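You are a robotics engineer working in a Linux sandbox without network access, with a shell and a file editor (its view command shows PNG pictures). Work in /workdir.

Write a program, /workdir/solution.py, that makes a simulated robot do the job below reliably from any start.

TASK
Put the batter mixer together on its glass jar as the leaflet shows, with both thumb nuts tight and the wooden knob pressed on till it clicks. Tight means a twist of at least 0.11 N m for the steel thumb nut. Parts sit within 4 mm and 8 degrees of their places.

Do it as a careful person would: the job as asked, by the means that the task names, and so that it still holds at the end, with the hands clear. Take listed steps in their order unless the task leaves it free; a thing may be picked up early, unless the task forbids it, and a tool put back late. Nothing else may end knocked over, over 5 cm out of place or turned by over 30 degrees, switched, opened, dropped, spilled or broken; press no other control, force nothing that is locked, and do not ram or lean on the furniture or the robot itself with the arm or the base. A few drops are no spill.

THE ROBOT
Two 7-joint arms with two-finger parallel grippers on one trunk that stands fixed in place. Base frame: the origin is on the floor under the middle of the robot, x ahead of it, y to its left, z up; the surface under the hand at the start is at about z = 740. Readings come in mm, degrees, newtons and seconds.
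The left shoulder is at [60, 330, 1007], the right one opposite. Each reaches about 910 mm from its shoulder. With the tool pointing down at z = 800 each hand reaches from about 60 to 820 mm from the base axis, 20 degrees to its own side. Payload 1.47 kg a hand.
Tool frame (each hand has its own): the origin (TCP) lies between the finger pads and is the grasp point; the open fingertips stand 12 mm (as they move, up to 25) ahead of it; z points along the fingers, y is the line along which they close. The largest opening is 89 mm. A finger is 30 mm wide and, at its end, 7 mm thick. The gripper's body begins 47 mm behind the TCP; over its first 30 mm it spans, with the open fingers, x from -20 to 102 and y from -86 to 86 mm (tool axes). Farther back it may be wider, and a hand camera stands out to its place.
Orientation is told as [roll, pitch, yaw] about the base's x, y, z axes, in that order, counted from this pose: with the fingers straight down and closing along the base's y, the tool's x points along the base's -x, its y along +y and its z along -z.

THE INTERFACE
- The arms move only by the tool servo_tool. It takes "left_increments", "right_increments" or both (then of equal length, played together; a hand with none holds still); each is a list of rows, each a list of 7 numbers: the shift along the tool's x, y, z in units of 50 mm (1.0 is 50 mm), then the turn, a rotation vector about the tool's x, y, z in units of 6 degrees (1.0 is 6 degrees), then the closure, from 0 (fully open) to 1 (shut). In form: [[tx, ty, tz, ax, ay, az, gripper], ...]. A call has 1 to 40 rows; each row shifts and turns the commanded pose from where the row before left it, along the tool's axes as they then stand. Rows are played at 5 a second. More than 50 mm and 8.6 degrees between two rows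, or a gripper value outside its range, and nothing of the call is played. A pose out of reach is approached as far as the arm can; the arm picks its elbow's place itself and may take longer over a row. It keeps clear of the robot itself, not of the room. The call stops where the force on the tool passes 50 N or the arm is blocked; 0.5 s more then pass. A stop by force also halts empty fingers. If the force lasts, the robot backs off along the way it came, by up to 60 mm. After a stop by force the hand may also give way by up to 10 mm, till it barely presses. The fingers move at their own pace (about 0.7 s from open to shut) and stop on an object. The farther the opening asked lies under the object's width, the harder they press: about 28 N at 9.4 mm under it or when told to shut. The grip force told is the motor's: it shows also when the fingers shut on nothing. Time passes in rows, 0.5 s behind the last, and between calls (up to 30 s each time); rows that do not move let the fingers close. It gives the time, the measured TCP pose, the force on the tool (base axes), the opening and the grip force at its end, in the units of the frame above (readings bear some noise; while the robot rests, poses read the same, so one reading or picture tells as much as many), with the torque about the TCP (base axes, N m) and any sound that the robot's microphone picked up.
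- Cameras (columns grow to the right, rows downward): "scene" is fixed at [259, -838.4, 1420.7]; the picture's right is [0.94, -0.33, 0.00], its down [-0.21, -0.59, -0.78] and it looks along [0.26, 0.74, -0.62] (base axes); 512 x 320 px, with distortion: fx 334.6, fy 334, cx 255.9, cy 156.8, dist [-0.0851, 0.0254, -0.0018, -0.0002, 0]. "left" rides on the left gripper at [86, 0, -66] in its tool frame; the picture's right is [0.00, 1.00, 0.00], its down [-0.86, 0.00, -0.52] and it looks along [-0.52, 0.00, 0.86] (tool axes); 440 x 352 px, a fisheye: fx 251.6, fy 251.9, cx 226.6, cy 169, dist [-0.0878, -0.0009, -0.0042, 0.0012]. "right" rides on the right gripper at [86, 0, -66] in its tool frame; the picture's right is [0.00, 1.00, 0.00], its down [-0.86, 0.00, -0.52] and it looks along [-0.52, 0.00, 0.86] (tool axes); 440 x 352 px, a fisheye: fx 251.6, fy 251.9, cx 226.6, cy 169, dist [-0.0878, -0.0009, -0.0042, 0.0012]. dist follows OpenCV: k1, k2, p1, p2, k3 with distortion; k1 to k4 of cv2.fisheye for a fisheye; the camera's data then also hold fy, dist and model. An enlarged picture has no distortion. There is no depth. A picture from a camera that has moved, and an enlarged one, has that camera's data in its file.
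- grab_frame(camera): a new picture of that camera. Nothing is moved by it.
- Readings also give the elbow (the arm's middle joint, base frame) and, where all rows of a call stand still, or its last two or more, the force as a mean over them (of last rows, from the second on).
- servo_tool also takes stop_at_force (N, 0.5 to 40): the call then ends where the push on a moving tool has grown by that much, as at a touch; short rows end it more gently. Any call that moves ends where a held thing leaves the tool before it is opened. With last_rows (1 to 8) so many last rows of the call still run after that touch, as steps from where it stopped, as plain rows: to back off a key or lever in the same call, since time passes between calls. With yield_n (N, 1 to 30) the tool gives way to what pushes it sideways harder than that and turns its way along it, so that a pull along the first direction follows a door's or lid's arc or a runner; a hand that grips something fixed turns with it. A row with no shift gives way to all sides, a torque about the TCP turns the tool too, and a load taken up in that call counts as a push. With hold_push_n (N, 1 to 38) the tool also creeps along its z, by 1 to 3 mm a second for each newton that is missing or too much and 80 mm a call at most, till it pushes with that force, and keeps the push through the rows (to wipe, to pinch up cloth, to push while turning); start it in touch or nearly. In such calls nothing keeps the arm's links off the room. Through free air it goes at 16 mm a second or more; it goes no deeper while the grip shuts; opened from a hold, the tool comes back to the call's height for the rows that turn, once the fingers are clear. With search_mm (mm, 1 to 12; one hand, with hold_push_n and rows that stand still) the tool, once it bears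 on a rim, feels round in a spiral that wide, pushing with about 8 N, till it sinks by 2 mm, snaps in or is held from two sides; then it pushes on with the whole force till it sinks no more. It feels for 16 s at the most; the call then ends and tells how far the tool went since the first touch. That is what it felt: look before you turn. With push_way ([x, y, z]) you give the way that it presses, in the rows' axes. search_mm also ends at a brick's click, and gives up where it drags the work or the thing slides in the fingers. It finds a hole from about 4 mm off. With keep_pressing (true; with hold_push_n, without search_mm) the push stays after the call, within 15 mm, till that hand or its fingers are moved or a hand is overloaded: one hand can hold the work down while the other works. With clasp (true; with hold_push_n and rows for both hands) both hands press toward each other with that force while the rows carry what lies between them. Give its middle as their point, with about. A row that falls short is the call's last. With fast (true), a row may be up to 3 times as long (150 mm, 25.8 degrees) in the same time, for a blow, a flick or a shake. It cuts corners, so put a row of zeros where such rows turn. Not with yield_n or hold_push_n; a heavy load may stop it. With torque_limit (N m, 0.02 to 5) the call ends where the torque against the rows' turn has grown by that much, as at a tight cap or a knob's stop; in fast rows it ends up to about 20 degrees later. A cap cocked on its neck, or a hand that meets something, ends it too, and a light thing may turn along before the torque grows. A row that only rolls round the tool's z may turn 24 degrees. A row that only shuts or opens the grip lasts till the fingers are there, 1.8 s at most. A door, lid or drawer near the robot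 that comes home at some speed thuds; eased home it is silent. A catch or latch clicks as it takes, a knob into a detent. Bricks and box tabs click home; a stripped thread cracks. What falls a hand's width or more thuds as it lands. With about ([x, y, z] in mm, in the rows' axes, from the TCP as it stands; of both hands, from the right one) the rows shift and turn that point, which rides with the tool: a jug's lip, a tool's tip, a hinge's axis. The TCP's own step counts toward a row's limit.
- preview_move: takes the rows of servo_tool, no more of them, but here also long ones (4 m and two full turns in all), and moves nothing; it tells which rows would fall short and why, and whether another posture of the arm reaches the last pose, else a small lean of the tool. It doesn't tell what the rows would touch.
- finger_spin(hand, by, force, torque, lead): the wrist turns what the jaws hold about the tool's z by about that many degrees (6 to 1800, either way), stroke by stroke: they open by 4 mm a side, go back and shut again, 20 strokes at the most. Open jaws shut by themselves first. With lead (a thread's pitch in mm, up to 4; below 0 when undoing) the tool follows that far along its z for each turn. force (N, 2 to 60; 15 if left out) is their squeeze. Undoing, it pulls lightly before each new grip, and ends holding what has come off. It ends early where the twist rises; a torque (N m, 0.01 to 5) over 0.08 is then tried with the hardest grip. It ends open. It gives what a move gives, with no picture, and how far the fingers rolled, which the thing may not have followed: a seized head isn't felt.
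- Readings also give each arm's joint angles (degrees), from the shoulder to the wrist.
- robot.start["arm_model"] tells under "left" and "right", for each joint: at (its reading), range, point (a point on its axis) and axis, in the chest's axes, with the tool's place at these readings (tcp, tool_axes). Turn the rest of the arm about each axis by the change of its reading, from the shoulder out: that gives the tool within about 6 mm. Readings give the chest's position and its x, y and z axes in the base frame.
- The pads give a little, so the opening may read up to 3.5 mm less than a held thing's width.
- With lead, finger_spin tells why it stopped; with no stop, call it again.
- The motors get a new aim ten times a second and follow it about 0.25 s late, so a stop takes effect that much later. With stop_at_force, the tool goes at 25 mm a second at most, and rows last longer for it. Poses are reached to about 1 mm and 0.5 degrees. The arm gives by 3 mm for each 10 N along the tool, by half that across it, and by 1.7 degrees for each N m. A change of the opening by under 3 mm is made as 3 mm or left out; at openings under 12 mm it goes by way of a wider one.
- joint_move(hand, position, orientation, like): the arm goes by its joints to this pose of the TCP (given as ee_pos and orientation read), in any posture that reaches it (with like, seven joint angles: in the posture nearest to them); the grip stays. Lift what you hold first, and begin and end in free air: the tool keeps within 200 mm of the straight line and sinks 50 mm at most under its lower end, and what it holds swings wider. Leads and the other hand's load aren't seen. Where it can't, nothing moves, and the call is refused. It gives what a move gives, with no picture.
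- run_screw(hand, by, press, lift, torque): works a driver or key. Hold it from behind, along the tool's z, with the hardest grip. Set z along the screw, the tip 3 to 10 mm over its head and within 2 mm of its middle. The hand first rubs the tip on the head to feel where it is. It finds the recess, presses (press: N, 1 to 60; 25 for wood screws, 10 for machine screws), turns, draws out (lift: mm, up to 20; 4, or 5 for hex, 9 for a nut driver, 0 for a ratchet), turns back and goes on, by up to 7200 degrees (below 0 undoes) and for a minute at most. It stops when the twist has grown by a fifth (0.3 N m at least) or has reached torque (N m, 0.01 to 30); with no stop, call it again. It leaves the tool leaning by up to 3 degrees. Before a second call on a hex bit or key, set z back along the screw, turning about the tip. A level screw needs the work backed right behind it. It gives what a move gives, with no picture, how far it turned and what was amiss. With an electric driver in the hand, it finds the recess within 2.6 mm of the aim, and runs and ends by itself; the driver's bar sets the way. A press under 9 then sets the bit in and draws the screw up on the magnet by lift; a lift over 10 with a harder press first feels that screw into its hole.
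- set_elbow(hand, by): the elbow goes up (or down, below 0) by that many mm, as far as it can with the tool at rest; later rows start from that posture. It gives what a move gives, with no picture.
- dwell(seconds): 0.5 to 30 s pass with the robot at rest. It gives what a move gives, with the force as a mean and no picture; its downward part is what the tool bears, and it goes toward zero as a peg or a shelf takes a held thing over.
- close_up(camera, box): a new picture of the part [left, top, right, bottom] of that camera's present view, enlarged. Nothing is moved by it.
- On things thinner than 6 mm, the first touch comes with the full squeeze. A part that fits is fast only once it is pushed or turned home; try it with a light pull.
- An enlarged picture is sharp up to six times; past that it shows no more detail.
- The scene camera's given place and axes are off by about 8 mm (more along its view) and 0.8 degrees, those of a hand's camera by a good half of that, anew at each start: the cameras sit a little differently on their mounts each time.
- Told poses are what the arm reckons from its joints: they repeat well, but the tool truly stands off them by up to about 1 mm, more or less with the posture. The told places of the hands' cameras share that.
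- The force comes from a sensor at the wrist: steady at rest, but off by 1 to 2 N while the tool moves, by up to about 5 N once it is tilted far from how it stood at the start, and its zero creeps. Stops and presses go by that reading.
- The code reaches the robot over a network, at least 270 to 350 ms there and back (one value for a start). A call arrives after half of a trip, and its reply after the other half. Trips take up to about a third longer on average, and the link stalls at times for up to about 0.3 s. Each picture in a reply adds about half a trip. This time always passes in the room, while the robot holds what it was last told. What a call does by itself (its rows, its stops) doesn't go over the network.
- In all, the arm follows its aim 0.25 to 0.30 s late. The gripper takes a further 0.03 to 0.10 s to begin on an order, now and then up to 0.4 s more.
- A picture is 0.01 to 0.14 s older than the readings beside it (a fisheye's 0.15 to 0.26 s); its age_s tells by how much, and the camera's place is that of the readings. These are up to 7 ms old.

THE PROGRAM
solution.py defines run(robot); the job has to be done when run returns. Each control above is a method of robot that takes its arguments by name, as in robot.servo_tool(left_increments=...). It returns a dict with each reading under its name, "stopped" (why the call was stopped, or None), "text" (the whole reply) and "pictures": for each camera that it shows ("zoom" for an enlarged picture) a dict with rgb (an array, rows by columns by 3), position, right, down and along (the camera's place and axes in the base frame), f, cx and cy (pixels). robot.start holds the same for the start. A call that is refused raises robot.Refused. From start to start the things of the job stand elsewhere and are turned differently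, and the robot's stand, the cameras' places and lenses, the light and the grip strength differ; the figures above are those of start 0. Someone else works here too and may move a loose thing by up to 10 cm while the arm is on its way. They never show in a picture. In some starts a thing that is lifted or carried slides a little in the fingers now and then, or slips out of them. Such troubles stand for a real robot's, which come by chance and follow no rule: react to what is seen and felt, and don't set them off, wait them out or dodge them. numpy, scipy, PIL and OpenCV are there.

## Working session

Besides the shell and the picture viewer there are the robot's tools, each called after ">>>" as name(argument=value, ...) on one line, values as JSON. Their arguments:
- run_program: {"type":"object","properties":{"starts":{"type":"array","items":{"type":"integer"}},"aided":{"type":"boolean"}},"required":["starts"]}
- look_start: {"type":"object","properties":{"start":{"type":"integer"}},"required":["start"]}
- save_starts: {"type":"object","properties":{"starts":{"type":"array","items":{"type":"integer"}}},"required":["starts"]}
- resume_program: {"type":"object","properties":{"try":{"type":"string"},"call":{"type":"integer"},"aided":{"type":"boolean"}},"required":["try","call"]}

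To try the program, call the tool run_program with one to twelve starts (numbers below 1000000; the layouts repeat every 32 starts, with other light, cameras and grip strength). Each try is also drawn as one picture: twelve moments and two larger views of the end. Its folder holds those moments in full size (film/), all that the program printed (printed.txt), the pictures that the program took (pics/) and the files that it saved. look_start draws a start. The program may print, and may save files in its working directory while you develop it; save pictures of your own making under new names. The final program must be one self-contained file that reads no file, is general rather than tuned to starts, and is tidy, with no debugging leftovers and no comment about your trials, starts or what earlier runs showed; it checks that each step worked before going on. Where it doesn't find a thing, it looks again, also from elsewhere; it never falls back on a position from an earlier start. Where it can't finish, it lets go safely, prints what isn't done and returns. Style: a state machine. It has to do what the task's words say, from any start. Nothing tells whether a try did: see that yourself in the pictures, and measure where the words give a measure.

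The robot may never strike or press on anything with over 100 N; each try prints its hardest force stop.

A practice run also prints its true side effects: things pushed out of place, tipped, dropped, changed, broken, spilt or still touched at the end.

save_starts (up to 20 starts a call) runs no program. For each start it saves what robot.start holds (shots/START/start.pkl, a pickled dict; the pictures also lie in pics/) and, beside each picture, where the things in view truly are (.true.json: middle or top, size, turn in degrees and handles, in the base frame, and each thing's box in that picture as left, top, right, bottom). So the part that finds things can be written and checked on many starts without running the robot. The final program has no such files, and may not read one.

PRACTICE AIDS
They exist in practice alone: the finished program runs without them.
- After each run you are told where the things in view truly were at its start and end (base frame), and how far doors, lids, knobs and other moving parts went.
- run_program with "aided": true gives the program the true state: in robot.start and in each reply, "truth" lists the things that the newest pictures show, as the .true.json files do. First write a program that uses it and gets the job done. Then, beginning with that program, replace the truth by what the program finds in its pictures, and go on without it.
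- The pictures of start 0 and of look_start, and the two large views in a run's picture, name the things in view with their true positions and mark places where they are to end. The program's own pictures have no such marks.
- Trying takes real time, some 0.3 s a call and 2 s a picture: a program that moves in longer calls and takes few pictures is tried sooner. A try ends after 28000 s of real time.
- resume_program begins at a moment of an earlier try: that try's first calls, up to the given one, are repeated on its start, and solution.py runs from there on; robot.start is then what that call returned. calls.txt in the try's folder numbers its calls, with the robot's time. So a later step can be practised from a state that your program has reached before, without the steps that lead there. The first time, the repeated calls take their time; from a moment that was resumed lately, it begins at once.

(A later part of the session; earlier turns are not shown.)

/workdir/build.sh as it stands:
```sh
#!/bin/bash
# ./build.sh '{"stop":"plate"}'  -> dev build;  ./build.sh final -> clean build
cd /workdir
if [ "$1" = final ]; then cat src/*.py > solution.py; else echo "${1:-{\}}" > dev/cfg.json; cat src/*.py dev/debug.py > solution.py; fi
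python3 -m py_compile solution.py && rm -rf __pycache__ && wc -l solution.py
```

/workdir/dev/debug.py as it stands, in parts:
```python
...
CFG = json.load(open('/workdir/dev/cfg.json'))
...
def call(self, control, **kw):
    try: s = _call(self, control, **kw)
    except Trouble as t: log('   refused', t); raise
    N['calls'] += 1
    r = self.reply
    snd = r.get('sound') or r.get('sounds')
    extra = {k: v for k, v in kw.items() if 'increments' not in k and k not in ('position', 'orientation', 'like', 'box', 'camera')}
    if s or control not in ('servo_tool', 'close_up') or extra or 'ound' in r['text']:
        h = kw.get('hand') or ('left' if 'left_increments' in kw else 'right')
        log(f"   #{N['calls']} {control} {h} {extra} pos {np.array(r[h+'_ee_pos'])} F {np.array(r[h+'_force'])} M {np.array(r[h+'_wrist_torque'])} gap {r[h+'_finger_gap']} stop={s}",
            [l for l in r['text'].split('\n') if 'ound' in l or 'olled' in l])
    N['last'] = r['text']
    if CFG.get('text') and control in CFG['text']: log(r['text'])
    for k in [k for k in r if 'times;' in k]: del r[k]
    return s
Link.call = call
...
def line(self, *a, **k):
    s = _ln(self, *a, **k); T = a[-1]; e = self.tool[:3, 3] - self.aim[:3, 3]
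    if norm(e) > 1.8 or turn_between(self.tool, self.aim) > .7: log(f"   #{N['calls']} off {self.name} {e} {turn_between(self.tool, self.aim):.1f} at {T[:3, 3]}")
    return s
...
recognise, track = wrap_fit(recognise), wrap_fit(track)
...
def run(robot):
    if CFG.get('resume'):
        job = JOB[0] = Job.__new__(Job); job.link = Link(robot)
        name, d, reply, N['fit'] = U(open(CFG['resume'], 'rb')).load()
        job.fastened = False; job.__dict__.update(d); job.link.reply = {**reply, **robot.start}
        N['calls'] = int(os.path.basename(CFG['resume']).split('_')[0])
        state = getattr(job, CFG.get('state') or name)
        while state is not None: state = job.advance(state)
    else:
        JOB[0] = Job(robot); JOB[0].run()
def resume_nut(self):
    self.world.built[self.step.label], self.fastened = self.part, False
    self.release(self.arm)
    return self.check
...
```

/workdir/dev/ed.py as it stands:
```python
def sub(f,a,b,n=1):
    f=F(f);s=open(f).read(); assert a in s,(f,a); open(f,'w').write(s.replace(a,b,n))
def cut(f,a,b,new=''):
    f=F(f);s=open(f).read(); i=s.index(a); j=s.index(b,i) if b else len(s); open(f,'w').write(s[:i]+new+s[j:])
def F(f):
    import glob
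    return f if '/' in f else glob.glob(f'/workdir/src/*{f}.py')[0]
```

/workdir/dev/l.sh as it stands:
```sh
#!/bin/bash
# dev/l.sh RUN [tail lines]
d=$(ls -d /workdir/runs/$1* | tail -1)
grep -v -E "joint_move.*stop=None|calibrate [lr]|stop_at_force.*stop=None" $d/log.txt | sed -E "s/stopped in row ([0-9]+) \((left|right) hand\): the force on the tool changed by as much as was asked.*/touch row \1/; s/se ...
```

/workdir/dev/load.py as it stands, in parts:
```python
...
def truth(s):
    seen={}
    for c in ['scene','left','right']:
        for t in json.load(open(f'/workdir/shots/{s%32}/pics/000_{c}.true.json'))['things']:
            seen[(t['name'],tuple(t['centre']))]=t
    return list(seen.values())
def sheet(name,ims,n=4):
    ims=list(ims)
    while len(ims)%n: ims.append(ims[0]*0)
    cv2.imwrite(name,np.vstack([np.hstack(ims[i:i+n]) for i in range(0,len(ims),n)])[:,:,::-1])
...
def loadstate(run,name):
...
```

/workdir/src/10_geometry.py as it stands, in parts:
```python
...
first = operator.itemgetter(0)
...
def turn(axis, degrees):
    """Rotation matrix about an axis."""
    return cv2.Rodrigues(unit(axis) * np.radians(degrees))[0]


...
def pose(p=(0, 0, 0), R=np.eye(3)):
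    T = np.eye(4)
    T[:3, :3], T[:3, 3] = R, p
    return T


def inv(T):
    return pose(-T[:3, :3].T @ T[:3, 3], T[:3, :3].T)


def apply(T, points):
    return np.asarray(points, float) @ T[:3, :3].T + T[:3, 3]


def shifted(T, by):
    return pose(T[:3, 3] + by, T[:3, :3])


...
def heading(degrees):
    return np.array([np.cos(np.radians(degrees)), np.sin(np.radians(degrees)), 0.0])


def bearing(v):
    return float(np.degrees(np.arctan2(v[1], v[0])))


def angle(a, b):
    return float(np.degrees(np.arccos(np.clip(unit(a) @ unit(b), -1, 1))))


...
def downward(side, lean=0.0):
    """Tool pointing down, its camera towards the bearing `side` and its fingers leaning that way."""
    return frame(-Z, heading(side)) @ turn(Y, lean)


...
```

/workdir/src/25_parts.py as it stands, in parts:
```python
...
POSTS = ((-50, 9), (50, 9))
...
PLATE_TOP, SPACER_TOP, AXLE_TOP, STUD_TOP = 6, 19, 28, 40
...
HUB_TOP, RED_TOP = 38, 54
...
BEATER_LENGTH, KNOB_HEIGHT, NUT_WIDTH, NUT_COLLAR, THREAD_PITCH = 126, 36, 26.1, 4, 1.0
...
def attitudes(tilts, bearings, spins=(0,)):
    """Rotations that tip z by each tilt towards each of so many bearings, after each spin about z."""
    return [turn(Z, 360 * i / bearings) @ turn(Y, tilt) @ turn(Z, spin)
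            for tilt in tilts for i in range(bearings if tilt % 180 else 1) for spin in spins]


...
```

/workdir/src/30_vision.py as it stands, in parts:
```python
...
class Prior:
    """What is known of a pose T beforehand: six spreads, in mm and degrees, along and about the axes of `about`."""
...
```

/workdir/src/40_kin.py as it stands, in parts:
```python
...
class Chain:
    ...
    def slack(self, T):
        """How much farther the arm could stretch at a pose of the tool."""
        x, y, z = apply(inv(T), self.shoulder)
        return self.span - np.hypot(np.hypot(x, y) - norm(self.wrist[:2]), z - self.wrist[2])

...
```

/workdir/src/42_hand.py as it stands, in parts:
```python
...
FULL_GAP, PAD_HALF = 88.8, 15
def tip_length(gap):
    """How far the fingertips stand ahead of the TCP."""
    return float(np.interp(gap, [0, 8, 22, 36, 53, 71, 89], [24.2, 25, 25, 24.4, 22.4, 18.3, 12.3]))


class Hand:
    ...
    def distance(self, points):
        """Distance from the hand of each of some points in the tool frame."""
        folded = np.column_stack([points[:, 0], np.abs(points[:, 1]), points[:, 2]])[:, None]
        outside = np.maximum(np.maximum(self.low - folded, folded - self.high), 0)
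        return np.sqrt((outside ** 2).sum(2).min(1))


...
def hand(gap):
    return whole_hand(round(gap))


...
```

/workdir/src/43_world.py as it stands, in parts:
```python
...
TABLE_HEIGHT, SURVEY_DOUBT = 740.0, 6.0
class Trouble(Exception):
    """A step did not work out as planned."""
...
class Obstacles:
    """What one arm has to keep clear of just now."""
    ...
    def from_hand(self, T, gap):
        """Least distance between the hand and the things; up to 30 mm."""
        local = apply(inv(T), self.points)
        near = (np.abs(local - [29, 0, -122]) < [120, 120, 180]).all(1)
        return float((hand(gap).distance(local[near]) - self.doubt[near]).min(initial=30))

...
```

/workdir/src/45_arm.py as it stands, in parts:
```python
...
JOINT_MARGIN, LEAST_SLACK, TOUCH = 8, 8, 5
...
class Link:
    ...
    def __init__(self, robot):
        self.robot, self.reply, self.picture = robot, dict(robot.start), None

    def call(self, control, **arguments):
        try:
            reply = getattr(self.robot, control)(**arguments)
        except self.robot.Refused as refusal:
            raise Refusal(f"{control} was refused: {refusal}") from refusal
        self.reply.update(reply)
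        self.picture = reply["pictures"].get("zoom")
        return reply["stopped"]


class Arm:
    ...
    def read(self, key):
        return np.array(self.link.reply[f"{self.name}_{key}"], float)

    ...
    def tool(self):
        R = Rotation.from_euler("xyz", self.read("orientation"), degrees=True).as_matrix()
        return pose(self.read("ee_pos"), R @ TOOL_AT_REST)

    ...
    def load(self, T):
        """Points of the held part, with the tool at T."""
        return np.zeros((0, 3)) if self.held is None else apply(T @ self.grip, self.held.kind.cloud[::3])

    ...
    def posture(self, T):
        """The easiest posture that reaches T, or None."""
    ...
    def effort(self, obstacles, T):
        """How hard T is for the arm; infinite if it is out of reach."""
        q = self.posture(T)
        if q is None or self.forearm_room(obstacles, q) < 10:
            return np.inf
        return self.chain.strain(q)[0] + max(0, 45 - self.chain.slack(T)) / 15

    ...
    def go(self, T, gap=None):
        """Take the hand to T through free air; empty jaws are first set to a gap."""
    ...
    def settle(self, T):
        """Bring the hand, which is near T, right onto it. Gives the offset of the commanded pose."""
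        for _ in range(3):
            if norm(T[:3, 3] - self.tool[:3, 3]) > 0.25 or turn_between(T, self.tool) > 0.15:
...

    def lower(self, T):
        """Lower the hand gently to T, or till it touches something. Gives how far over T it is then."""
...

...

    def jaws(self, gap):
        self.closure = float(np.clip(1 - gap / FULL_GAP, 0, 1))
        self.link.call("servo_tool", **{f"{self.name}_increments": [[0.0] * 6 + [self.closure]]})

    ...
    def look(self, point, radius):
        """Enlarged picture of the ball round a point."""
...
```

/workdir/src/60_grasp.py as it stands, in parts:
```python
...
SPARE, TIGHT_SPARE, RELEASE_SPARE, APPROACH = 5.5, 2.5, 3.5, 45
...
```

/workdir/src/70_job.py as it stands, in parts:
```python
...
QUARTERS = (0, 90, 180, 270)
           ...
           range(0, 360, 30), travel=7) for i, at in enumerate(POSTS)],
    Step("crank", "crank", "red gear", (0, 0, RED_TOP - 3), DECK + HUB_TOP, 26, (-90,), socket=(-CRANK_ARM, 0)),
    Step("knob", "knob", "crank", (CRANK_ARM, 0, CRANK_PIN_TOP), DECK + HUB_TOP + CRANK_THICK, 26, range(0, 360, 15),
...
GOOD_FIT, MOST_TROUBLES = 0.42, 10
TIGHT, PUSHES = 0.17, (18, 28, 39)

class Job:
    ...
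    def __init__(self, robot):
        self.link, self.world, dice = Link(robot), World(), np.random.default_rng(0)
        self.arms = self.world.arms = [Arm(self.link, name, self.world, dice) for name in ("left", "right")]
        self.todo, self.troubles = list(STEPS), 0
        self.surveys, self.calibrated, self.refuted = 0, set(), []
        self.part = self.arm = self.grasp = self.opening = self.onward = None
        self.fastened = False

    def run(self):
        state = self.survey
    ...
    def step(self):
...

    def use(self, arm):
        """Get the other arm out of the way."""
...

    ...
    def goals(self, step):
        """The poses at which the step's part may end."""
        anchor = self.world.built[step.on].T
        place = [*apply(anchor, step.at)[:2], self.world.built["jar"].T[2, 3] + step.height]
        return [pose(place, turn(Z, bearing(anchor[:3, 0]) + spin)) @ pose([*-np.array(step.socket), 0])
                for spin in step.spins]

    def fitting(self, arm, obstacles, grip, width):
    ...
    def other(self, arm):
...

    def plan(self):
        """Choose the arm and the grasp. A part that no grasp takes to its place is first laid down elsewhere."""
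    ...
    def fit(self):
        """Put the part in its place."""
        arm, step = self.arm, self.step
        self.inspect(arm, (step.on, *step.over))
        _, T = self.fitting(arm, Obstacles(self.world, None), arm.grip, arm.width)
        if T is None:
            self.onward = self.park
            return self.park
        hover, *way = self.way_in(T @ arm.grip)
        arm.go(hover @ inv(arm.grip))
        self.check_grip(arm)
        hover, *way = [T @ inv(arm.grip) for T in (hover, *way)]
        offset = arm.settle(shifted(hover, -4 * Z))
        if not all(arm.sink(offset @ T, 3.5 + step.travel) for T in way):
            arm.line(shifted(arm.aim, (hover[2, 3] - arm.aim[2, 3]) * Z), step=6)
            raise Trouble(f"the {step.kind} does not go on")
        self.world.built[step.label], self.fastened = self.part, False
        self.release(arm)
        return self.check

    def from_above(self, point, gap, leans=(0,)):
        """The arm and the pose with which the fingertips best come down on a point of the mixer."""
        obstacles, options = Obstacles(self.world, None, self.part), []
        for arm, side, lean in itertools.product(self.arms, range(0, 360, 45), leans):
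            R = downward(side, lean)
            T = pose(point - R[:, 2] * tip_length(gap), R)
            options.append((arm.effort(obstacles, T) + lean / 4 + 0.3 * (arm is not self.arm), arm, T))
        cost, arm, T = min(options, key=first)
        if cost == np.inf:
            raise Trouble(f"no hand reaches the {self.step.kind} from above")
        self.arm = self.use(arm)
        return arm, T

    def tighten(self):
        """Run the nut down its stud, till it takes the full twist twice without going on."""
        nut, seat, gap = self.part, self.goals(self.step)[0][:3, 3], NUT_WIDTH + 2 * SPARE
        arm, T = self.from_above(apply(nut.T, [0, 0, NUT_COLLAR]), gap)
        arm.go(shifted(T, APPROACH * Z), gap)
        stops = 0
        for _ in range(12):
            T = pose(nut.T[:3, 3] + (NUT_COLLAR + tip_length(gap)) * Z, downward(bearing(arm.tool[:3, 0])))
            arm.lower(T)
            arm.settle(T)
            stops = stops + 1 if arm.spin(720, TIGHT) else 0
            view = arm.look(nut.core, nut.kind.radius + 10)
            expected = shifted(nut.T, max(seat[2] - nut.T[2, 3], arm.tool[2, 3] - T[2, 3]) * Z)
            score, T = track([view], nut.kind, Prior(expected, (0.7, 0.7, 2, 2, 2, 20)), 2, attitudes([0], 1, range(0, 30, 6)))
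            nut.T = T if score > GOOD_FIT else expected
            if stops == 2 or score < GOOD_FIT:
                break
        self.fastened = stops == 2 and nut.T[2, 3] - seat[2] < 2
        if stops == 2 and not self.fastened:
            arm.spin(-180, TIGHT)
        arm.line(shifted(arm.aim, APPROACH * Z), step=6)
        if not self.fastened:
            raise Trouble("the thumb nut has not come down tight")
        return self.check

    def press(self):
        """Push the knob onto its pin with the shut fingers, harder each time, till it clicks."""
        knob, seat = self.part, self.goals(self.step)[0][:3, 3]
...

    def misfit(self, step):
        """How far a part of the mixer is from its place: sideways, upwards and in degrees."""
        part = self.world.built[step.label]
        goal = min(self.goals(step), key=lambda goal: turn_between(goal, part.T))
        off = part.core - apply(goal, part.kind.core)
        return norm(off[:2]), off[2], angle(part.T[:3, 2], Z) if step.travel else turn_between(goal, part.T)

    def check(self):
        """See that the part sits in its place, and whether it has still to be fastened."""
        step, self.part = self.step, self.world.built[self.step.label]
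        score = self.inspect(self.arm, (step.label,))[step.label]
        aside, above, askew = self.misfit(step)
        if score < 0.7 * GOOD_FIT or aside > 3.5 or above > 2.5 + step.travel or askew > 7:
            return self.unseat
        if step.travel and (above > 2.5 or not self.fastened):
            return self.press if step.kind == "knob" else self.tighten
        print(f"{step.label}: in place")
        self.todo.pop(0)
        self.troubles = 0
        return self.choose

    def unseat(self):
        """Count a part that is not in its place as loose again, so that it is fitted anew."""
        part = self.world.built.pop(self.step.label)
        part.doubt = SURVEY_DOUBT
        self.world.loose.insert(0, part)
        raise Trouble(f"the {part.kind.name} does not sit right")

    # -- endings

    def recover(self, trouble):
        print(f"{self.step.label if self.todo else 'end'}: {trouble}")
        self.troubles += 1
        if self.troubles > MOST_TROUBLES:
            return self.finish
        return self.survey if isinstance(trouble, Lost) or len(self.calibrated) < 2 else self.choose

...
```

```bash
cd /workdir; sed -E 's/ +/ /g' runs/028_start0/log.txt | cut -c1-620
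```

```text
== #685 t=1730 real=793 knob: press
 #691 servo_tool right {'stop_at_force': 5} pos [578.9 -37.5 979.7] F [ 0.7 -1. 2.6] M [ 0.09 0.11 -0.01] gap 0.0 stop=None []
 #691 off right [0.08 0.21 3.04] 0.4 at [578.82 -37.71 976.66]
 #692 servo_tool right {'hold_push_n': 12} pos [579.5 -37. 979.6] F [-0.3 -1.7 12.7] M [ 0.02 0.19 -0.01] gap 0.0 stop=None []
['time_s: 1749.2', 'right_ee_pos: [579.5, -37.0, 979.6]', 'right_orientation: [0.4, 0.6, -135.3]', 'right_force: [-0.3, -1.7, 12.7]', 'right_mean force: [-0.37, -1.42, 10.78]', 'right_wrist_torque: [0.02, 0.19, -0.01]', 'right_finger_gap: 0.0', 'right_gripper_force: 22.1']
{'stopped': None, 'time_s': 1749.2, 'stopped in row 9 (right hand)': "the force on the tool changed by as much as was asked; the commanded pose now lies on the row's line, as far along as the tool got", 'stopped in row 17 (right hand)': "the force on the tool changed by as much as was asked; the commanded pose now lies on the row's line, as far along as the tool got", 'stopped in row 13 (right hand)': "the force on the tool changed by as much as was asked; the commanded pose now lies on the row's line, as far along as the tool got", 'fingers rolled': 1.0, 'strokes': 2}
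 #693 servo_tool right {'hold_push_n': 20} pos [580.3 -36.8 978.7] F [-3. -4. 20.9] M [-0.01 0.3 -0.01] gap 0.0 stop=None []
['time_s: 1752.5', 'right_ee_pos: [580.3, -36.8, 978.7]', 'right_orientation: [0.5, 0.8, -135.3]', 'right_force: [-3.0, -4.0, 20.9]', 'right_mean force: [-2.34, -3.08, 19.01]', 'right_wrist_torque: [-0.01, 0.3, -0.01]', 'right_finger_gap: 0.0', 'right_gripper_force: 21.6', 'heard: snap']
{'stopped': None, 'time_s': 1752.5, 'stopped in row 9 (right hand)': "the force on the tool changed by as much as was asked; the commanded pose now lies on the row's line, as far along as the tool got", 'stopped in row 17 (right hand)': "the force on the tool changed by as much as was asked; the commanded pose now lies on the row's line, as far along as the tool got", 'stopped in row 13 (right hand)': "the force on the tool changed by as much as was asked; the commanded pose now lies on the row's line, as far along as the tool got", 'fingers rolled': 1.0, 'strokes': 2, 'heard': 'snap'}
 #694 servo_tool right {'hold_push_n': 28} pos [581. -36.2 978.6] F [-3.5 -4.2 28. ] M [-0.07 0.35 -0.03] gap 0.0 stop=None []
['time_s: 1755.8', 'right_ee_pos: [581.0, -36.2, 978.6]', 'right_orientation: [0.6, 1.2, -135.3]', 'right_force: [-3.5, -4.2, 28.0]', 'right_mean force: [-3.5, -4.15, 27.07]', 'right_wrist_torque: [-0.07, 0.35, -0.03]', 'right_finger_gap: 0.0', 'right_gripper_force: 22.1']
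{'stopped': None, 'time_s': 1755.8, 'stopped in row 9 (right hand)': "the force on the tool changed by as much as was asked; the commanded pose now lies on the row's line, as far along as the tool got", 'stopped in row 17 (right hand)': "the force on the tool changed by as much as was asked; the commanded pose now lies on the row's line, as far along as the tool got", 'stopped in row 13 (right hand)': "the force on the tool changed by as much as was asked; the commanded pose now lies on the row's line, as far along as the tool got", 'fingers rolled': 1.0, 'strokes': 2, 'heard': 'snap'}
 #695 servo_tool right {'hold_push_n': 36} pos [581.9 -35.2 978.5] F [-4.6 -4.3 35.5] M [-0.11 0.4 -0.02] gap 0.0 stop=None []
['time_s: 1759.2', 'right_ee_pos: [581.9, -35.2, 978.5]', 'right_orientation: [0.7, 1.5, -135.3]', 'right_force: [-4.6, -4.3, 35.5]', 'right_mean force: [-4.55, -4.22, 34.96]', 'right_wrist_torque: [-0.11, 0.4, -0.02]', 'right_finger_gap: 0.0', 'right_gripper_force: 22.2']
{'stopped': None, 'time_s': 1759.2, 'stopped in row 9 (right hand)': "the force on the tool changed by as much as was asked; the commanded pose now lies on the row's line, as far along as the tool got", 'stopped in row 17 (right hand)': "the force on the tool changed by as much as was asked; the commanded pose now lies on the row's line, as far along as the tool got", 'stopped in row 13 (right hand)': "the force on the tool changed by as much as was asked; the commanded pose now lies on the row's line, as far along as the tool got", 'fingers rolled': 1.0, 'strokes': 2, 'heard': 'snap'}
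 #696 off right [ -2. -2.9 -27.9] 1.6 at [ 581.9 -35.2 1023.5]
 #698 off right [ -1.77 -3.17 -27.95] 1.8 at [ 573.27 -76.73 1025.05]
```

```bash
cd /workdir
python3 - <<'E'
exec(open('dev/ed.py').read())
sub('arm','''self.robot, self.reply, self.picture = robot, dict(robot.start), None''','''self.robot, self.reply, self.picture, self.sounds = robot, dict(robot.start), None, ""''')
sub('arm','''        self.picture = reply["pictures"].get("zoom")
''','''        self.picture = reply["pictures"].get("zoom")
        self.sounds += f" {reply['heard']}" if "heard" in reply else ""
''')
sub('arm','''    def jaws(self''','''    def bear_down(self, T, force, enough=lambda: False):
        """Lower the hand onto what is at T and press on it, up to that force. Gives the force reached."""
        free, pressed = self.read("force")[2], 0.0
        self.lower(T)
        while pressed < force and self.aim[2, 3] > T[2, 3] - 1.2 * force - 5 and not enough():
            if self.line(shifted(self.aim, -min(3, 0.6 + (force - pressed) / 5) * Z), step=1, rest=2):
                break
            pressed = self.read("force")[2] - free
        return pressed

    def jaws(self''')
sub('job','TIGHT, PUSHES = 0.17, (18, 28, 39)','TIGHT, STEADYING, HARDEST_PUSH = 0.2, 10, 40')
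sub('job','DECK + HUB_TOP, 26, (-90,), socket','DECK + HUB_TOP, 26, QUARTERS, socket')
sub('job','''        return [pose(place, turn(Z, bearing(anchor[:3, 0]) + spin)) @ pose([*-np.array(step.socket), 0])
                for spin in step.spins]
''','''        goals = [pose(place, turn(Z, bearing(anchor[:3, 0]) + spin)) @ pose([*-np.array(step.socket), 0])
                 for spin in step.spins]
        if step.kind == "crank":
            return [min(goals, key=lambda goal: goal[:3, 0] @ self.world.built["plate"].T[:3, 1])]
        return goals
''')
sub('job','''        self.fastened = False

    def run''','''        self.fastened, self.doubts = None, 0

    def run''')
sub('job','''        offset = arm.settle(shifted(hover, -4 * Z))
''','''        offset, self.link.sounds = arm.settle(shifted(hover, -4 * Z)), ""
''')
sub('job','self.world.built[step.label], self.fastened = self.part, False','self.world.built[step.label], self.fastened, self.doubts = self.part, None, 0')
cut('job','    def from_above','    def misfit','''    def from_above(self, point, gap, leans=(0,)):
        """(cost, arm, pose) of each arm that can bring its fingertips down on a point of the mixer, the best first."""
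        obstacles, best = Obstacles(self.world, None, self.part), []
        for arm in self.arms:
            options = []
            for side, lean in itertools.product(range(0, 360, 45), leans):
                R = downward(side, lean)
                T = pose(point - R[:, 2] * tip_length(gap), R)
                options.append((arm.effort(obstacles, T) + lean / 4 + arm.dice.random() / 2, arm, T))
            best.append(min(options, key=first))
        if min(best, key=first)[0] == np.inf:
            raise Trouble(f"no hand reaches the {self.step.kind} from above")
        return sorted((option for option in best if option[0] < np.inf), key=first)

    def steadying(self, arm, turning):
        """(cost, pose) at which shut fingers rest on the plate's edge, clear of the other hand turning at a pose."""
        plate, options = self.world.built["plate"], []
        obstacles = Obstacles(self.world, None, plate)
        swept = np.vstack([apply(turning @ pose([0, 0, -up], turn(Z, spin)), hand(NUT_WIDTH + 16).points)
                           for up in (0, APPROACH) for spin in range(0, 360, 15)])
        tips = hand(0).points[hand(0).points[:, 2] > tip_length(0) - 10]
        for side, swing, lean, roll in itertools.product(range(0, 360, 15), (-30, 0, 30), (48, 60), (-90, 90)):
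            R = downward(side + swing + 180, lean) @ turn(Z, roll)
            lowest = tips[(tips @ R[2]).argmin()] * [0, 1, 1]
            T = pose(apply(plate.T, [0, 0, PLATE_TOP]) + 53 * heading(side) - R @ lowest, R)
            if arm.chain.slack(T) > LEAST_SLACK and min(obstacles.from_hand(shifted(T, up * Z), 0) for up in (3, 15)) > 5:
                apart = hand(0).distance(apply(inv(shifted(T, 15 * Z)), swept)).min()
                if apart > 12:
                    options.append((max(0, 50 - apart) / 12 + abs(swing) / 40 + arm.dice.random(), T))
        options = [(cost + arm.effort(obstacles, T), T) for cost, T in sorted(options, key=first)
                   if arm.posture(T @ pose([0, 0, -70])) is not None]
        return min(options, key=first, default=(np.inf, None))

    def tighten(self):
        """Screw the nut down with one hand while the other holds the plate."""
        gap = NUT_WIDTH + 2 * SPARE
        plans = [(cost, *self.steadying(self.other(arm), T), arm, T)
                 for cost, arm, T in self.from_above(apply(self.part.T, [0, 0, NUT_COLLAR]), gap)]
        *_, rest, self.arm, T = min(plans, key=lambda plan: plan[0] + plan[1])
        if rest is None:
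            raise Trouble("no hand is free to hold the plate")
        helper, hover = self.other(self.arm), shifted(rest, 15 * Z)
        self.use(self.arm).go(shifted(T, APPROACH * Z), gap)
        helper.go(hover @ pose([0, 0, -70]), 0)
        try:
            helper.line(hover, step=6, stop_at_force=2 * TOUCH)
            offset = helper.settle(shifted(rest, 8 * Z))
            if helper.bear_down(offset @ rest, STEADYING) < STEADYING or abs(helper.tool[2, 3] - rest[2, 3]) > 7:
                raise Trouble("the fingers did not come to rest on the plate")
            self.screw_down(self.arm, self.part, gap)
        finally:
            self.arm.line(shifted(self.arm.aim, (T[2, 3] + APPROACH - self.arm.aim[2, 3]) * Z), step=6)
            helper.line(hover, hover @ pose([0, 0, -70]), step=6)
        return self.check

    def screw_down(self, arm, nut, gap):
        """Turn the nut till it takes the full twist twice without going on."""
        seat, stops, self.fastened = self.goals(self.step)[0][2, 3], 0, False
        for _ in range(10):
            T = pose(nut.T[:3, 3] + (NUT_COLLAR + tip_length(gap)) * Z, downward(bearing(arm.tool[:3, 0])))
            if arm.tool[2, 3] > T[2, 3] + 10 and arm.lower(arm.settle(shifted(T, 16 * Z)) @ T) > 5:
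                raise Trouble("the open jaws do not go over the thumb nut")
            arm.settle(T)
            stops = stops + 1 if arm.spin(780, TIGHT) else 0
            expected = shifted(nut.T, max(seat - nut.T[2, 3], arm.tool[2, 3] - T[2, 3]) * Z)
            score, nut.T = track([arm.look(nut.core, nut.kind.radius + 10)], nut.kind,
                                 Prior(expected, (1, 1, 2, 2, 2, 20)), 2.5, attitudes([0], 1, nut.kind.spins))
            if score < GOOD_FIT:
                raise Trouble("the thumb nut does not show between the fingers")
            if stops == 2:
                self.fastened = nut.T[2, 3] < seat + 2
                if self.fastened:
                    return
                arm.spin(-180, TIGHT)
                break
        raise Trouble("the thumb nut has not come down tight")

    def clicked(self):
        return "snap" in self.link.sounds or "click" in self.link.sounds

    def press(self):
        """Push the knob onto its pin with the shut fingers, till it clicks."""
        _, self.arm, T = self.from_above(apply(self.part.T, [0, 0, KNOB_HEIGHT]), 0, (0, 10, 20))[0]
        arm = self.use(self.arm)
        arm.go(shifted(T, 25 * Z), 0)
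        offset = arm.settle(shifted(T, 8 * Z))
        arm.bear_down(offset @ T, HARDEST_PUSH, self.clicked)
        self.part.T = shifted(self.part.T, min(0, arm.tool[2, 3] - T[2, 3]) * Z)
        arm.line(shifted(offset @ T, APPROACH * Z), step=4)
        self.fastened = self.clicked()
        if not self.fastened:
            raise Trouble("the knob has not clicked")
        return self.check

''')
sub('job','''        if score < 0.7 * GOOD_FIT or aside > 3.5 or above > 2.5 + step.travel or askew > 7:
            return self.unseat
''','''        if score < 0.7 * GOOD_FIT or aside > 3.5 or above > 2.5 + step.travel or askew > 7:
            self.doubts += 1
            if self.doubts > 1 and self.fastened is None:
                self.part.doubt = SURVEY_DOUBT
                self.world.loose.insert(0, self.world.built.pop(step.label))
            raise Trouble(f"the {step.kind} does not sit right")
''')
sub('job','''        """See that the part sits in its place, and whether it has still to be fastened."""''','''        """See that the part sits in its place. If it twice does not, it counts as loose and is fitted anew."""''')
sub('job','''        if step.travel and (above > 2.5 or not self.fastened):''','''        if step.travel and (above > 3 or not self.fastened):''')
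cut('job','    def unseat','    # -- endings')
D='/workdir/dev/debug.py'
sub(D,"or 'ound' in r['text']","or 'heard' in r['text']")
sub(D,"if 'ound' in l or 'olled' in l","if 'heard' in l or 'olled' in l")
sub(D,"job.fastened = False; ","job.fastened = None; job.doubts = 0; ")
sub(D,"    for k in [k for k in r if 'times;' in k]: del r[k]\n","    for k in [k for k in r if 'times;' in k or 'stopped in' in k]: del r[k]\n")
cut(D,'def resume_nut','')
sub('/workdir/dev/l.sh','stop_at_force.*stop=None"','stop_at_force.*stop=None ..$"')
E
cat > /tmp/a.py <<'E'
exec(open('/workdir/dev/load.py').read())
job=loadstate('026','452_tighten')
J=job.world.built['jar'].T[:3,3].copy()
base={k:t.T.copy() for k,t in job.world.built.items()}
job.world.loose=[];job.world.sheet=job.world.sheet[:0]
for jx,jy in ((565,-80),(415,-80),(415,120),(615,120),(615,-80),(515,20)):
  for k,t in job.world.built.items(): t.T=shifted(base[k],[jx-J[0],jy-J[1],0])
  for at in POSTS:
    t0=time.time();p=apply(job.world.built['plate'].T,[*at,37]);o=[]
    for cost,arm,T in job.from_above(p,37):
        c,R=job.steadying(job.other(arm),T)
        o.append(f'{arm.name} {cost:.1f}+{c:.1f}'+('' if R is None else f' at {R[:2,3]-[jx,jy]} dir {bearing(R[:3,2]):.0f} lean {angle(R[:3,2],-Z):.0f}'))
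    print(jx,jy,at,o,f'{time.time()-t0:.1f}s')
E
python3 /tmp/a.py
```

```text
565 -80 (-50, 9) ['right 0.0+inf', 'left 0.1+inf'] 2.3s
565 -80 (50, 9) ['right 0.2+inf', 'left 2.3+inf'] 2.1s
415 -80 (-50, 9) ['right 0.1+inf', 'left 0.2+inf'] 2.5s
415 -80 (50, 9) ['left 0.2+inf', 'right 0.2+inf'] 2.5s
415 120 (-50, 9) ['right 0.1+inf', 'left 0.1+inf'] 2.4s
415 120 (50, 9) ['right 0.1+inf', 'left 0.4+inf'] 2.5s
615 120 (-50, 9) ['left 0.3+inf'] 1.0s
615 120 (50, 9) ['left 0.1+inf', 'right 2.5+inf'] 2.2s
615 -80 (-50, 9) ['right 0.2+inf', 'left 1.0+inf'] 2.3s
615 -80 (50, 9) ['right 0.2+inf'] 1.1s
515 20 (-50, 9) ['right 0.1+inf', 'left 0.1+inf'] 2.3s
515 20 (50, 9) ['right 0.1+inf', 'left 0.1+inf'] 2.4s
```

```bash
cd /workdir && cat > /tmp/b.py <<'E'
exec(open('/workdir/dev/load.py').read())
job=loadstate('026','452_tighten')
plate=job.world.built['plate'];p=apply(plate.T,[-50,9,37])
_,a,turning=job.from_above(p,37)[1];arm=job.other(a);print(arm.name)
ob=Obstacles(job.world,None,plate)
swept = np.vstack([apply(turning @ pose([0, 0, -up], turn(Z, spin)), hand(NUT_WIDTH + 16).points) for up in (0, APPROACH) for spin in range(0, 360, 15)])
tips = hand(0).points[hand(0).points[:, 2] > tip_length(0) - 10]
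for side in range(0,360,15):
  o=[]
  for lean in (48,60,70):
    R = downward(side + 180, lean) @ turn(Z, 90)
    lowest = tips[(tips @ R[2]).argmin()] * [0, 1, 1]
    T = pose(apply(plate.T, [0, 0, PLATE_TOP]) + 53 * heading(side) - R @ lowest, R)
    o.append('%4.0f %4.0f %4.0f %4.0f %.1f|'%(ob.from_hand(shifted(T,3*Z),0),ob.from_hand(shifted(T,15*Z),0),hand(0).distance(apply(inv(shifted(T, 15 * Z)), swept)).min(),arm.chain.slack(T),arm.effort(ob,T)))
  print(side,*o,lowest)
E
python3 /tmp/b.py
```

```text
right
0    1    9    0  -91 inf|    5   11    0 -132 inf|   -3    2    0 -160 inf| [-0.  14.  17.2]
15    2    8    0 -109 inf|    6   12    0 -151 inf|   -3    2    0 -182 inf| [-0.  14.  17.2]
30    0    2    0 -112 inf|    3    5    0 -156 inf|    3    7    0 -187 inf| [-0.  14.  17.2]
45    0    0    0 -102 inf|    0    0    0 -143 inf|    0    0    0 -173 inf| [-0.  14.  17.2]
60    0    0    0  -78 inf|    0    0    0 -116 inf|    0    0    0 -143 inf| [-0.  14.  17.2]
75    0    0    0  -42 inf|    0    0    0  -75 inf|    0    0    0  -99 inf| [-0.  14.  17.2]
90    0    0    0    4 inf|    0    0    0  -23 inf|    0    0    0  -43 inf| [-0.  14.  17.2]
105    0    0    0   58 0.4|    0    0    0   39 0.9|    0    0    0   23 2.1| [-0.  14.  17.2]
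120    0    1    0  119 0.4|    0    3    0  108 0.4|    0    4    0   97 0.5| [-0.  14.  17.2]
135    0    4    0  183 0.4|    0    6    0  180 0.4|    0    8    0  175 0.5| [-0.  14.  17.2]
150    0    6    0  246 0.6|    1    7    0  253 0.5|    3    9    0  253 0.5| [-0.  14.  17.2]
165    2   10    0  303 0.8|    6   11    0  318 0.6|    8   13    0  324 0.7| [-0.  14.  17.2]
180    9   15    0  346 0.8|    9   18    0  366 0.8|    9   19    0  374 0.9| [-0.  14.  17.2]
195    2    9    0  369 0.7|    6   11    0  387 0.9|    8   12    3  390 1.3| [-0.  14.  17.2]
210    0    5    0  374 0.7|    0    7    0  389 1.0|    2    8    7  385 1.4| [-0.  14.  17.2]
225    0    4    0  360 0.7|    0    6    0  380 0.8|    0    7   12  387 0.9| [-0.  14.  17.2]
240    0    1    0  327 0.4|    0    2    3  345 0.5|    0    3   14  353 0.6| [-0.  14.  17.2]
255    0    0    0  276 0.3|    0    0    6  287 0.3|    0    0   15  290 0.4| [-0.  14.  17.2]
270    0    0    0  216 0.2|    0    0    5  217 0.2|    0    0   15  215 0.3| [-0.  14.  17.2]
285    0    0    0  152 0.1|    0    0    1  144 0.2|    0    0   13  136 0.2| [-0.  14.  17.2]
300    0    0    0   89 0.1|    0    0    0   73 0.2|    0    0   10   60 0.3| [-0.  14.  17.2]
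315    0    0    0   30 1.2|    0    0    0    7 inf|    0    0    5  -11 inf| [-0.  14.  17.2]
330    0    3    0  -20 inf|    4    6    0  -50 inf|    4    8    2  -72 inf| [-0.  14.  17.2]
345    2    8    0  -61 inf|    5   11    0  -97 inf|    3    9    0 -122 inf| [-0.  14.  17.2]
```

```bash
cd /workdir && python3 - <<'E'
exec(open('dev/ed.py').read())
cut('job','    def steadying','    def screw_down','''    def steadying(self, arm, turning):
        """(cost, pose) at which shut fingers lie on the far stud, clear of the other hand turning at a pose."""
        obstacles, options = Obstacles(self.world, None), []
        stud = apply(self.world.built["plate"].T, [-self.step.at[0], self.step.at[1], STUD_TOP + 1])
        swept = np.vstack([apply(turning @ pose(R=turn(Z, spin)), hand(NUT_WIDTH + 16).points) for spin in range(0, 360, 15)])
        for swing, roll in itertools.product(range(-60, 61, 15), (-90, 0, 90)):
            R = downward(bearing(turning[:3, 3] - stud) + swing, 80)
            T = pose(stud + R @ [PAD_HALF, 0, 12 - tip_length(0)], R @ turn(Z, roll))
            apart = hand(0).distance(apply(inv(shifted(T, 15 * Z)), swept)).min()
            if apart > 15 and obstacles.from_hand(shifted(T, 8 * Z), 0) > 4:
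                cost = sum(arm.effort(obstacles, T @ pose([0, 0, -back])) for back in (0, 70)) / 2
                options.append((cost + max(0, 60 - apart) / 15 + arm.dice.random(), T))
        return min(options, key=first, default=(np.inf, None))

    def tighten(self):
        """Screw the nut down with one hand, while the other, if it gets there, keeps the mixer from turning."""
        gap, plans = NUT_WIDTH + 2 * SPARE, []
        for cost, arm, T in self.from_above(apply(self.part.T, [0, 0, NUT_COLLAR]), gap):
            effort, rest = self.steadying(self.other(arm), T)
            plans += [(cost + effort + 5 * self.troubles, arm, T, rest), (cost + 15, arm, T, None)]
        _, self.arm, T, rest = min(plans, key=first)
        self.use(self.arm).go(shifted(T, APPROACH * Z), gap)
        with contextlib.nullcontext() if rest is None else self.other(self.arm).leaning(rest, STEADYING):
            try:
                self.screw_down(self.arm, self.part, gap, TIGHT_UNHELD if rest is None else TIGHT)
            finally:
                self.arm.line(shifted(self.arm.aim, (T[2, 3] + APPROACH - self.arm.aim[2, 3]) * Z), step=6)
        return self.check

''')
cut('job','    def screw_down','    def clicked','''    def screw_down(self, arm, nut, gap, torque):
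        """Turn the nut till it is down on the bridge and takes the twist, centring the jaws on it between runs."""
        seat, self.fastened = self.goals(self.step)[0][2, 3], False
        for _ in range(10):
            T = pose(nut.T[:3, 3] + (NUT_COLLAR + tip_length(gap)) * Z, downward(bearing(arm.tool[:3, 0])))
            if arm.tool[2, 3] > T[2, 3] + 10 and arm.lower(arm.settle(shifted(T, 16 * Z)) @ T) > 5:
                raise Trouble("the open jaws do not go over the thumb nut")
            arm.settle(T)
            tight = arm.spin(780, torque)
            expected = shifted(nut.T, max(seat - nut.T[2, 3], arm.tool[2, 3] - T[2, 3]) * Z)
            score, nut.T = track([arm.look(nut.core, nut.kind.radius + 10)], nut.kind,
                                 Prior(expected, (1, 1, 2, 2, 2, 20)), 2.5, attitudes([0], 1, nut.kind.spins))
            if score < GOOD_FIT:
                raise Trouble("the thumb nut does not show between the fingers")
            if tight and nut.T[2, 3] > seat + 2:
                arm.spin(-180, 2 * torque)
                raise Trouble("the thumb nut sticks before it is down")
            if tight:
                self.fastened = True
                return
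        raise Trouble("the thumb nut does not come tight")

''')
sub('job','TIGHT, STEADYING, HARDEST_PUSH = 0.2, 10, 40','TIGHT, TIGHT_UNHELD, STEADYING, HARDEST_PUSH = 0.2, 0.16, 10, 40')
sub('arm','''    def jaws(self''','''    @contextlib.contextmanager
    def leaning(self, T, force):
        """Keep the shut fingers pressed down on what is at T; they come and go along their own length."""
        hover = shifted(T, 15 * Z)
        self.go(hover @ pose([0, 0, -70]), 0)
        try:
            self.line(hover, step=6, stop_at_force=2 * TOUCH)
            if self.bear_down(self.settle(shifted(T, 8 * Z)) @ T, force) < force or abs(self.tool[2, 3] - T[2, 3]) > 7:
                raise Trouble(f"the {self.name} fingers did not come to rest on the mixer")
            yield
        finally:
            self.line(hover, hover @ pose([0, 0, -70]), step=6)

    def jaws(self''')
E
sed -i 's/f.{arm.name} {cost:.1f}+{c:.1f}./f"{arm.name} {cost:.1f}+{c:.1f} slack {arm.chain.slack(T):.0f}"/; s/  for at in POSTS:/  for at,st in zip(POSTS,STEPS[7:9]):\n    job.todo=[st]/; s/lean {angle(R\[:3,2\],-Z):.0f}/camz {R[2,0]:.0f}/' /tmp/a.py; python3 /tmp/a.py; python3 -c "
exec(open('dev/load.py').read())
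print(sorted((tuple(t['centre'][:2]),s) for s in range(32) for t in truth(s) if 'jar' in t['name']))"
```

```text
565 -80 (-50, 9) ['right 0.0+inf slack 104', 'left 0.1+inf slack 73'] 0.9s
565 -80 (50, 9) ['right 0.2+inf slack 147', 'left 2.3+inf slack 14'] 0.9s
415 -80 (-50, 9) ['right 0.1+inf slack 220', 'left 0.2+inf slack 183'] 0.9s
415 -80 (50, 9) ['left 0.2+inf slack 113', 'right 0.2+inf slack 273'] 0.9s
415 120 (-50, 9) ['right 0.1+inf slack 82', 'left 0.1+inf slack 288'] 0.9s
415 120 (50, 9) ['right 0.1+inf slack 156', 'left 0.4+inf slack 244'] 0.9s
615 120 (-50, 9) ['left 0.3+inf slack 113'] 0.5s
615 120 (50, 9) ['left 0.1+inf slack 80', 'right 2.5+inf slack 12'] 0.9s
615 -80 (-50, 9) ['right 0.2+inf slack 62', 'left 1.0+inf slack 33'] 0.9s
615 -80 (50, 9) ['right 0.2+inf slack 102'] 0.4s
515 20 (-50, 9) ['right 0.1+inf slack 87', 'left 0.1+inf slack 164'] 0.9s
515 20 (50, 9) ['right 0.1+inf slack 145', 'left 0.1+inf slack 113'] 0.9s
[((415.0, -80.0), 20), ((415.0, 20.0), 9), ((415.0, 70.0), 2), ((415.0, 120.0), 1), ((415.0, 120.0), 3), ((465.0, -80.0), 25), ((465.0, -30.0), 8), ((465.0, 20.0), 21), ((465.0, 20.0), 22), ((465.0, 70.0), 14), ((465.0, 70.0), 23), ((465.0, 120.0), 24), ((515.0, -30.0), 6), ((515.0, -30.0), 18), ((515.0, -30.0), 28), ((515.0, -30.0), 29), ((515.0, 20.0), 5), ((515.0, 70.0), 7), ((515.0, 70.0), 26), ((565.0, -80.0), 0), ((565.0, -80.0), 4), ((565.0, -30.0), 15), ((565.0, 20.0), 13), ((565.0, 20.0), 16), ((565.0, 20.0), 19), ((565.0, 20.0), 30), ((565.0, 70.0), 27), ((565.0, 70.0), 31), ((615.0, -30.0), 11), ((615.0, 20.0), 12), ((615.0, 20.0), 17), ((615.0, 70.0), 10)]
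```

```bash
cd /workdir && cat > /tmp/b.py <<'E'
exec(open('/workdir/dev/load.py').read())
job=loadstate('026','452_tighten')
plate=job.world.built['plate'];p=apply(plate.T,[-50,9,37])
_,a,turning=job.from_above(p,37)[1];arm=job.other(a);print(arm.name)
ob=Obstacles(job.world,None)
stud = apply(plate.T, [50,9,41])
swept = np.vstack([apply(turning @ pose(R=turn(Z, spin)), hand(NUT_WIDTH + 16).points) for spin in range(0, 360, 15)])
for swing in range(-60,61,30):
  o=[]
  for roll in (-90,0,90):
    R = downward(bearing(turning[:3, 3] - stud) + swing, 80)
    T = pose(stud + R @ [PAD_HALF, 0, 12 - tip_length(0)], R @ turn(Z, roll))
    o.append('%4.0f %4.0f %4.0f %.1f|'%(ob.from_hand(shifted(T,8*Z),0),hand(0).distance(apply(inv(shifted(T, 15 * Z)), swept)).min(),arm.chain.slack(T),arm.effort(ob,T)))
  print(swing,*o,T[:3,3],R[:,0])
E
python3 /tmp/b.py
```

```text
right
-60   10    0  351 1.5|    9    0  351 1.4|   10    0  351 1.5| [ 566.7  -134.54  919.89] [0.15 0.08 0.98]
-30   10    6  325 0.7|    9    9  325 1.0|   10    6  325 0.6| [ 570.1  -138.03  919.89] [0.09 0.15 0.98]
0   10   13  208 0.5|    9   10  208 0.5|   10   13  208 0.3| [ 574.79 -139.35  919.89] [0.   0.17 0.98]
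30   10    6   73 0.5|    9    9   73 0.5|   10    6   73 0.3| [ 579.51 -138.15  919.89] [-0.08  0.15  0.98]
60   10    0  -43 inf|    9    0  -43 inf|   10    0  -43 inf| [ 583.   -134.75  919.89] [-0.15  0.09  0.98]
```

```bash
cd /workdir && python3 - <<'E'
exec(open('dev/ed.py').read())
sub('job','apart = hand(0).distance(apply(inv(shifted(T, 15 * Z)), swept)).min()','apart = hand(0).distance(apply(inv(T), swept)).min()')
sub('job','max(0, 60 - apart) / 15','max(0, 30 - apart) / 5')
sub('job','[PAD_HALF, 0, 12 - tip_length(0)]','[PAD_HALF, 0, 10 - tip_length(0)]')
sub('job','swing, 80)','swing, 84)')
E
python3 /tmp/a.py; ./build.sh '{"troubles":2,"resume":"/workdir/runs/026_start0/state/452_tighten.pkl"}'
python3 - <<'E'
import re
s=open('/workdir/dev/debug.py').read()
s=s.replace("        state = getattr(job,","        if CFG.get('patch'): exec(CFG['patch'])\n        state = getattr(job,")
open('/workdir/dev/debug.py','w').write(s)
E
./build.sh '{"troubles":2,"resume":"/workdir/runs/026_start0/state/452_tighten.pkl","patch":"k=[t for t in job.world.loose if t.kind.name==\"knob\"][0]; k.T=shifted(k.T,[487-k.core[0],-347-k.core[1],12])"}'
```

```text
565 -80 (-50, 9) ['right 0.0+inf slack 104 at [ -0.72 -58.34] dir 44 camz 1', 'left 0.1+2.5 slack 73 at [  4.87 -61.66] dir 74 camz 1'] 1.2s
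565 -80 (50, 9) ['right 0.1+inf slack 147', 'left 2.3+inf slack 14'] 0.9s
415 -80 (-50, 9) ['right 0.2+5.6 slack 220 at [ -0.72 -58.34] dir 44 camz 1', 'left 0.2+3.1 slack 183 at [ 14.41 -60.53] dir 119 camz 1'] 1.4s
415 -80 (50, 9) ['left 0.1+inf slack 113', 'right 0.1+inf slack 273'] 0.9s
415 120 (-50, 9) ['right 0.1+2.3 slack 82 at [  4.87 -61.66] dir 74 camz 1', 'left 0.1+2.3 slack 288 at [ 14.41 -60.53] dir 119 camz 1'] 1.7s
415 120 (50, 9) ['right 0.2+inf slack 156', 'left 0.2+inf slack 244'] 0.9s
615 120 (-50, 9) ['left 0.2+2.9 slack 113 at [  1.85 -60.37] dir 59 camz 1'] 0.8s
615 120 (50, 9) ['left 0.2+inf slack 80', 'right 2.4+inf slack 12'] 1.0s
615 -80 (-50, 9) ['right 0.1+inf slack 62 at [ -0.72 -58.34] dir 44 camz 1', 'left 1.0+2.1 slack 33 at [  8.11 -62.13] dir 89 camz 1'] 1.3s
615 -80 (50, 9) ['right 0.1+inf slack 102'] 0.5s
515 20 (-50, 9) ['left 0.1+2.4 slack 164 at [ 11.36 -61.75] dir 104 camz 1', 'right 0.2+3.9 slack 87 at [ -0.72 -58.34] dir 44 camz 1'] 1.4s
515 20 (50, 9) ['left 0.1+inf slack 113', 'right 0.2+inf slack 145'] 0.9s
2141 solution.py
2142 solution.py
```

>>> resume_program(try="026_start0", call=452)

```text
start 0: the program ran to its end; ended at 1772 s after 252 calls; force stops 0; side effects: none; picture: runs/029_start0/film.png
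truly, at the start (base frame, mm): wire beater middle [600.0, 112.0, 771.0], turned -89.0 degrees; wire beater middle [661.0, 49.0, 771.0], turned -81.0 degrees; cream gear plate middle [454.0, 204.0, 775.0], turned 150.0 degrees; small brass gear middle [629.0, -327.0, 758.0], turned 141.0 degrees; small brass gear middle [610.0, -276.0, 758.0], turned 177.0 degrees; large red gear middle [580.0, -392.0, 779.0], turned -116.0 degrees; green bridge middle [570.0, -280.0, 764.0], turned -90.0 degrees; green crank middle [396.0, 2.0, 767.0], turned -178.0 degrees; steel thumb nut middle [548.0, -495.0, 759.0], turned 65.0 degrees; steel thumb nut middle [684.0, -435.0, 759.0], turned -1.0 degrees; wooden crank knob middle [488.0, -345.0, 764.0], turned 107.0 degrees; glass mixer jar middle [565.0, -80.0, 807.0], turned -90.0 degrees; oak parts board middle [545.0, -80.0, 754.0], turned -90.0 degrees
truly, at the end (base frame, mm): wire beater middle [552.0, -55.0, 823.0], turned -180.0 degrees; wire beater middle [552.0, -107.0, 823.0], turned -90.0 degrees; cream gear plate middle [569.0, -82.0, 879.0], turned -89.0 degrees; small brass gear middle [552.0, -56.0, 874.0], turned 91.0 degrees; small brass gear middle [553.0, -108.0, 874.0], turned -180.0 degrees; large red gear middle [578.0, -81.0, 895.0], turned 1.0 degrees; green bridge middle [577.0, -81.0, 885.0], turned -89.0 degrees; green crank middle [555.0, -82.0, 920.0], turned -179.0 degrees; steel thumb nut middle [578.0, -132.0, 896.0], turned 104.0 degrees; steel thumb nut middle [577.0, -32.0, 896.0], turned -8.0 degrees; wooden crank knob middle [530.0, -82.0, 938.0], turned -32.0 degrees; glass mixer jar middle [567.0, -81.0, 807.0], turned -90.0 degrees; oak parts board middle [545.0, -80.0, 754.0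], turned -90.0 degrees; leaflet middle [904.0, -97.0, 873.0], turned -84.0 degrees
thumb nut 1: in place
thumb nut 2: the thumb nut does not show between the fingers
thumb nut 2: the thumb nut does not show between the fingers
thumb nut 2: in place
crank: in place
```

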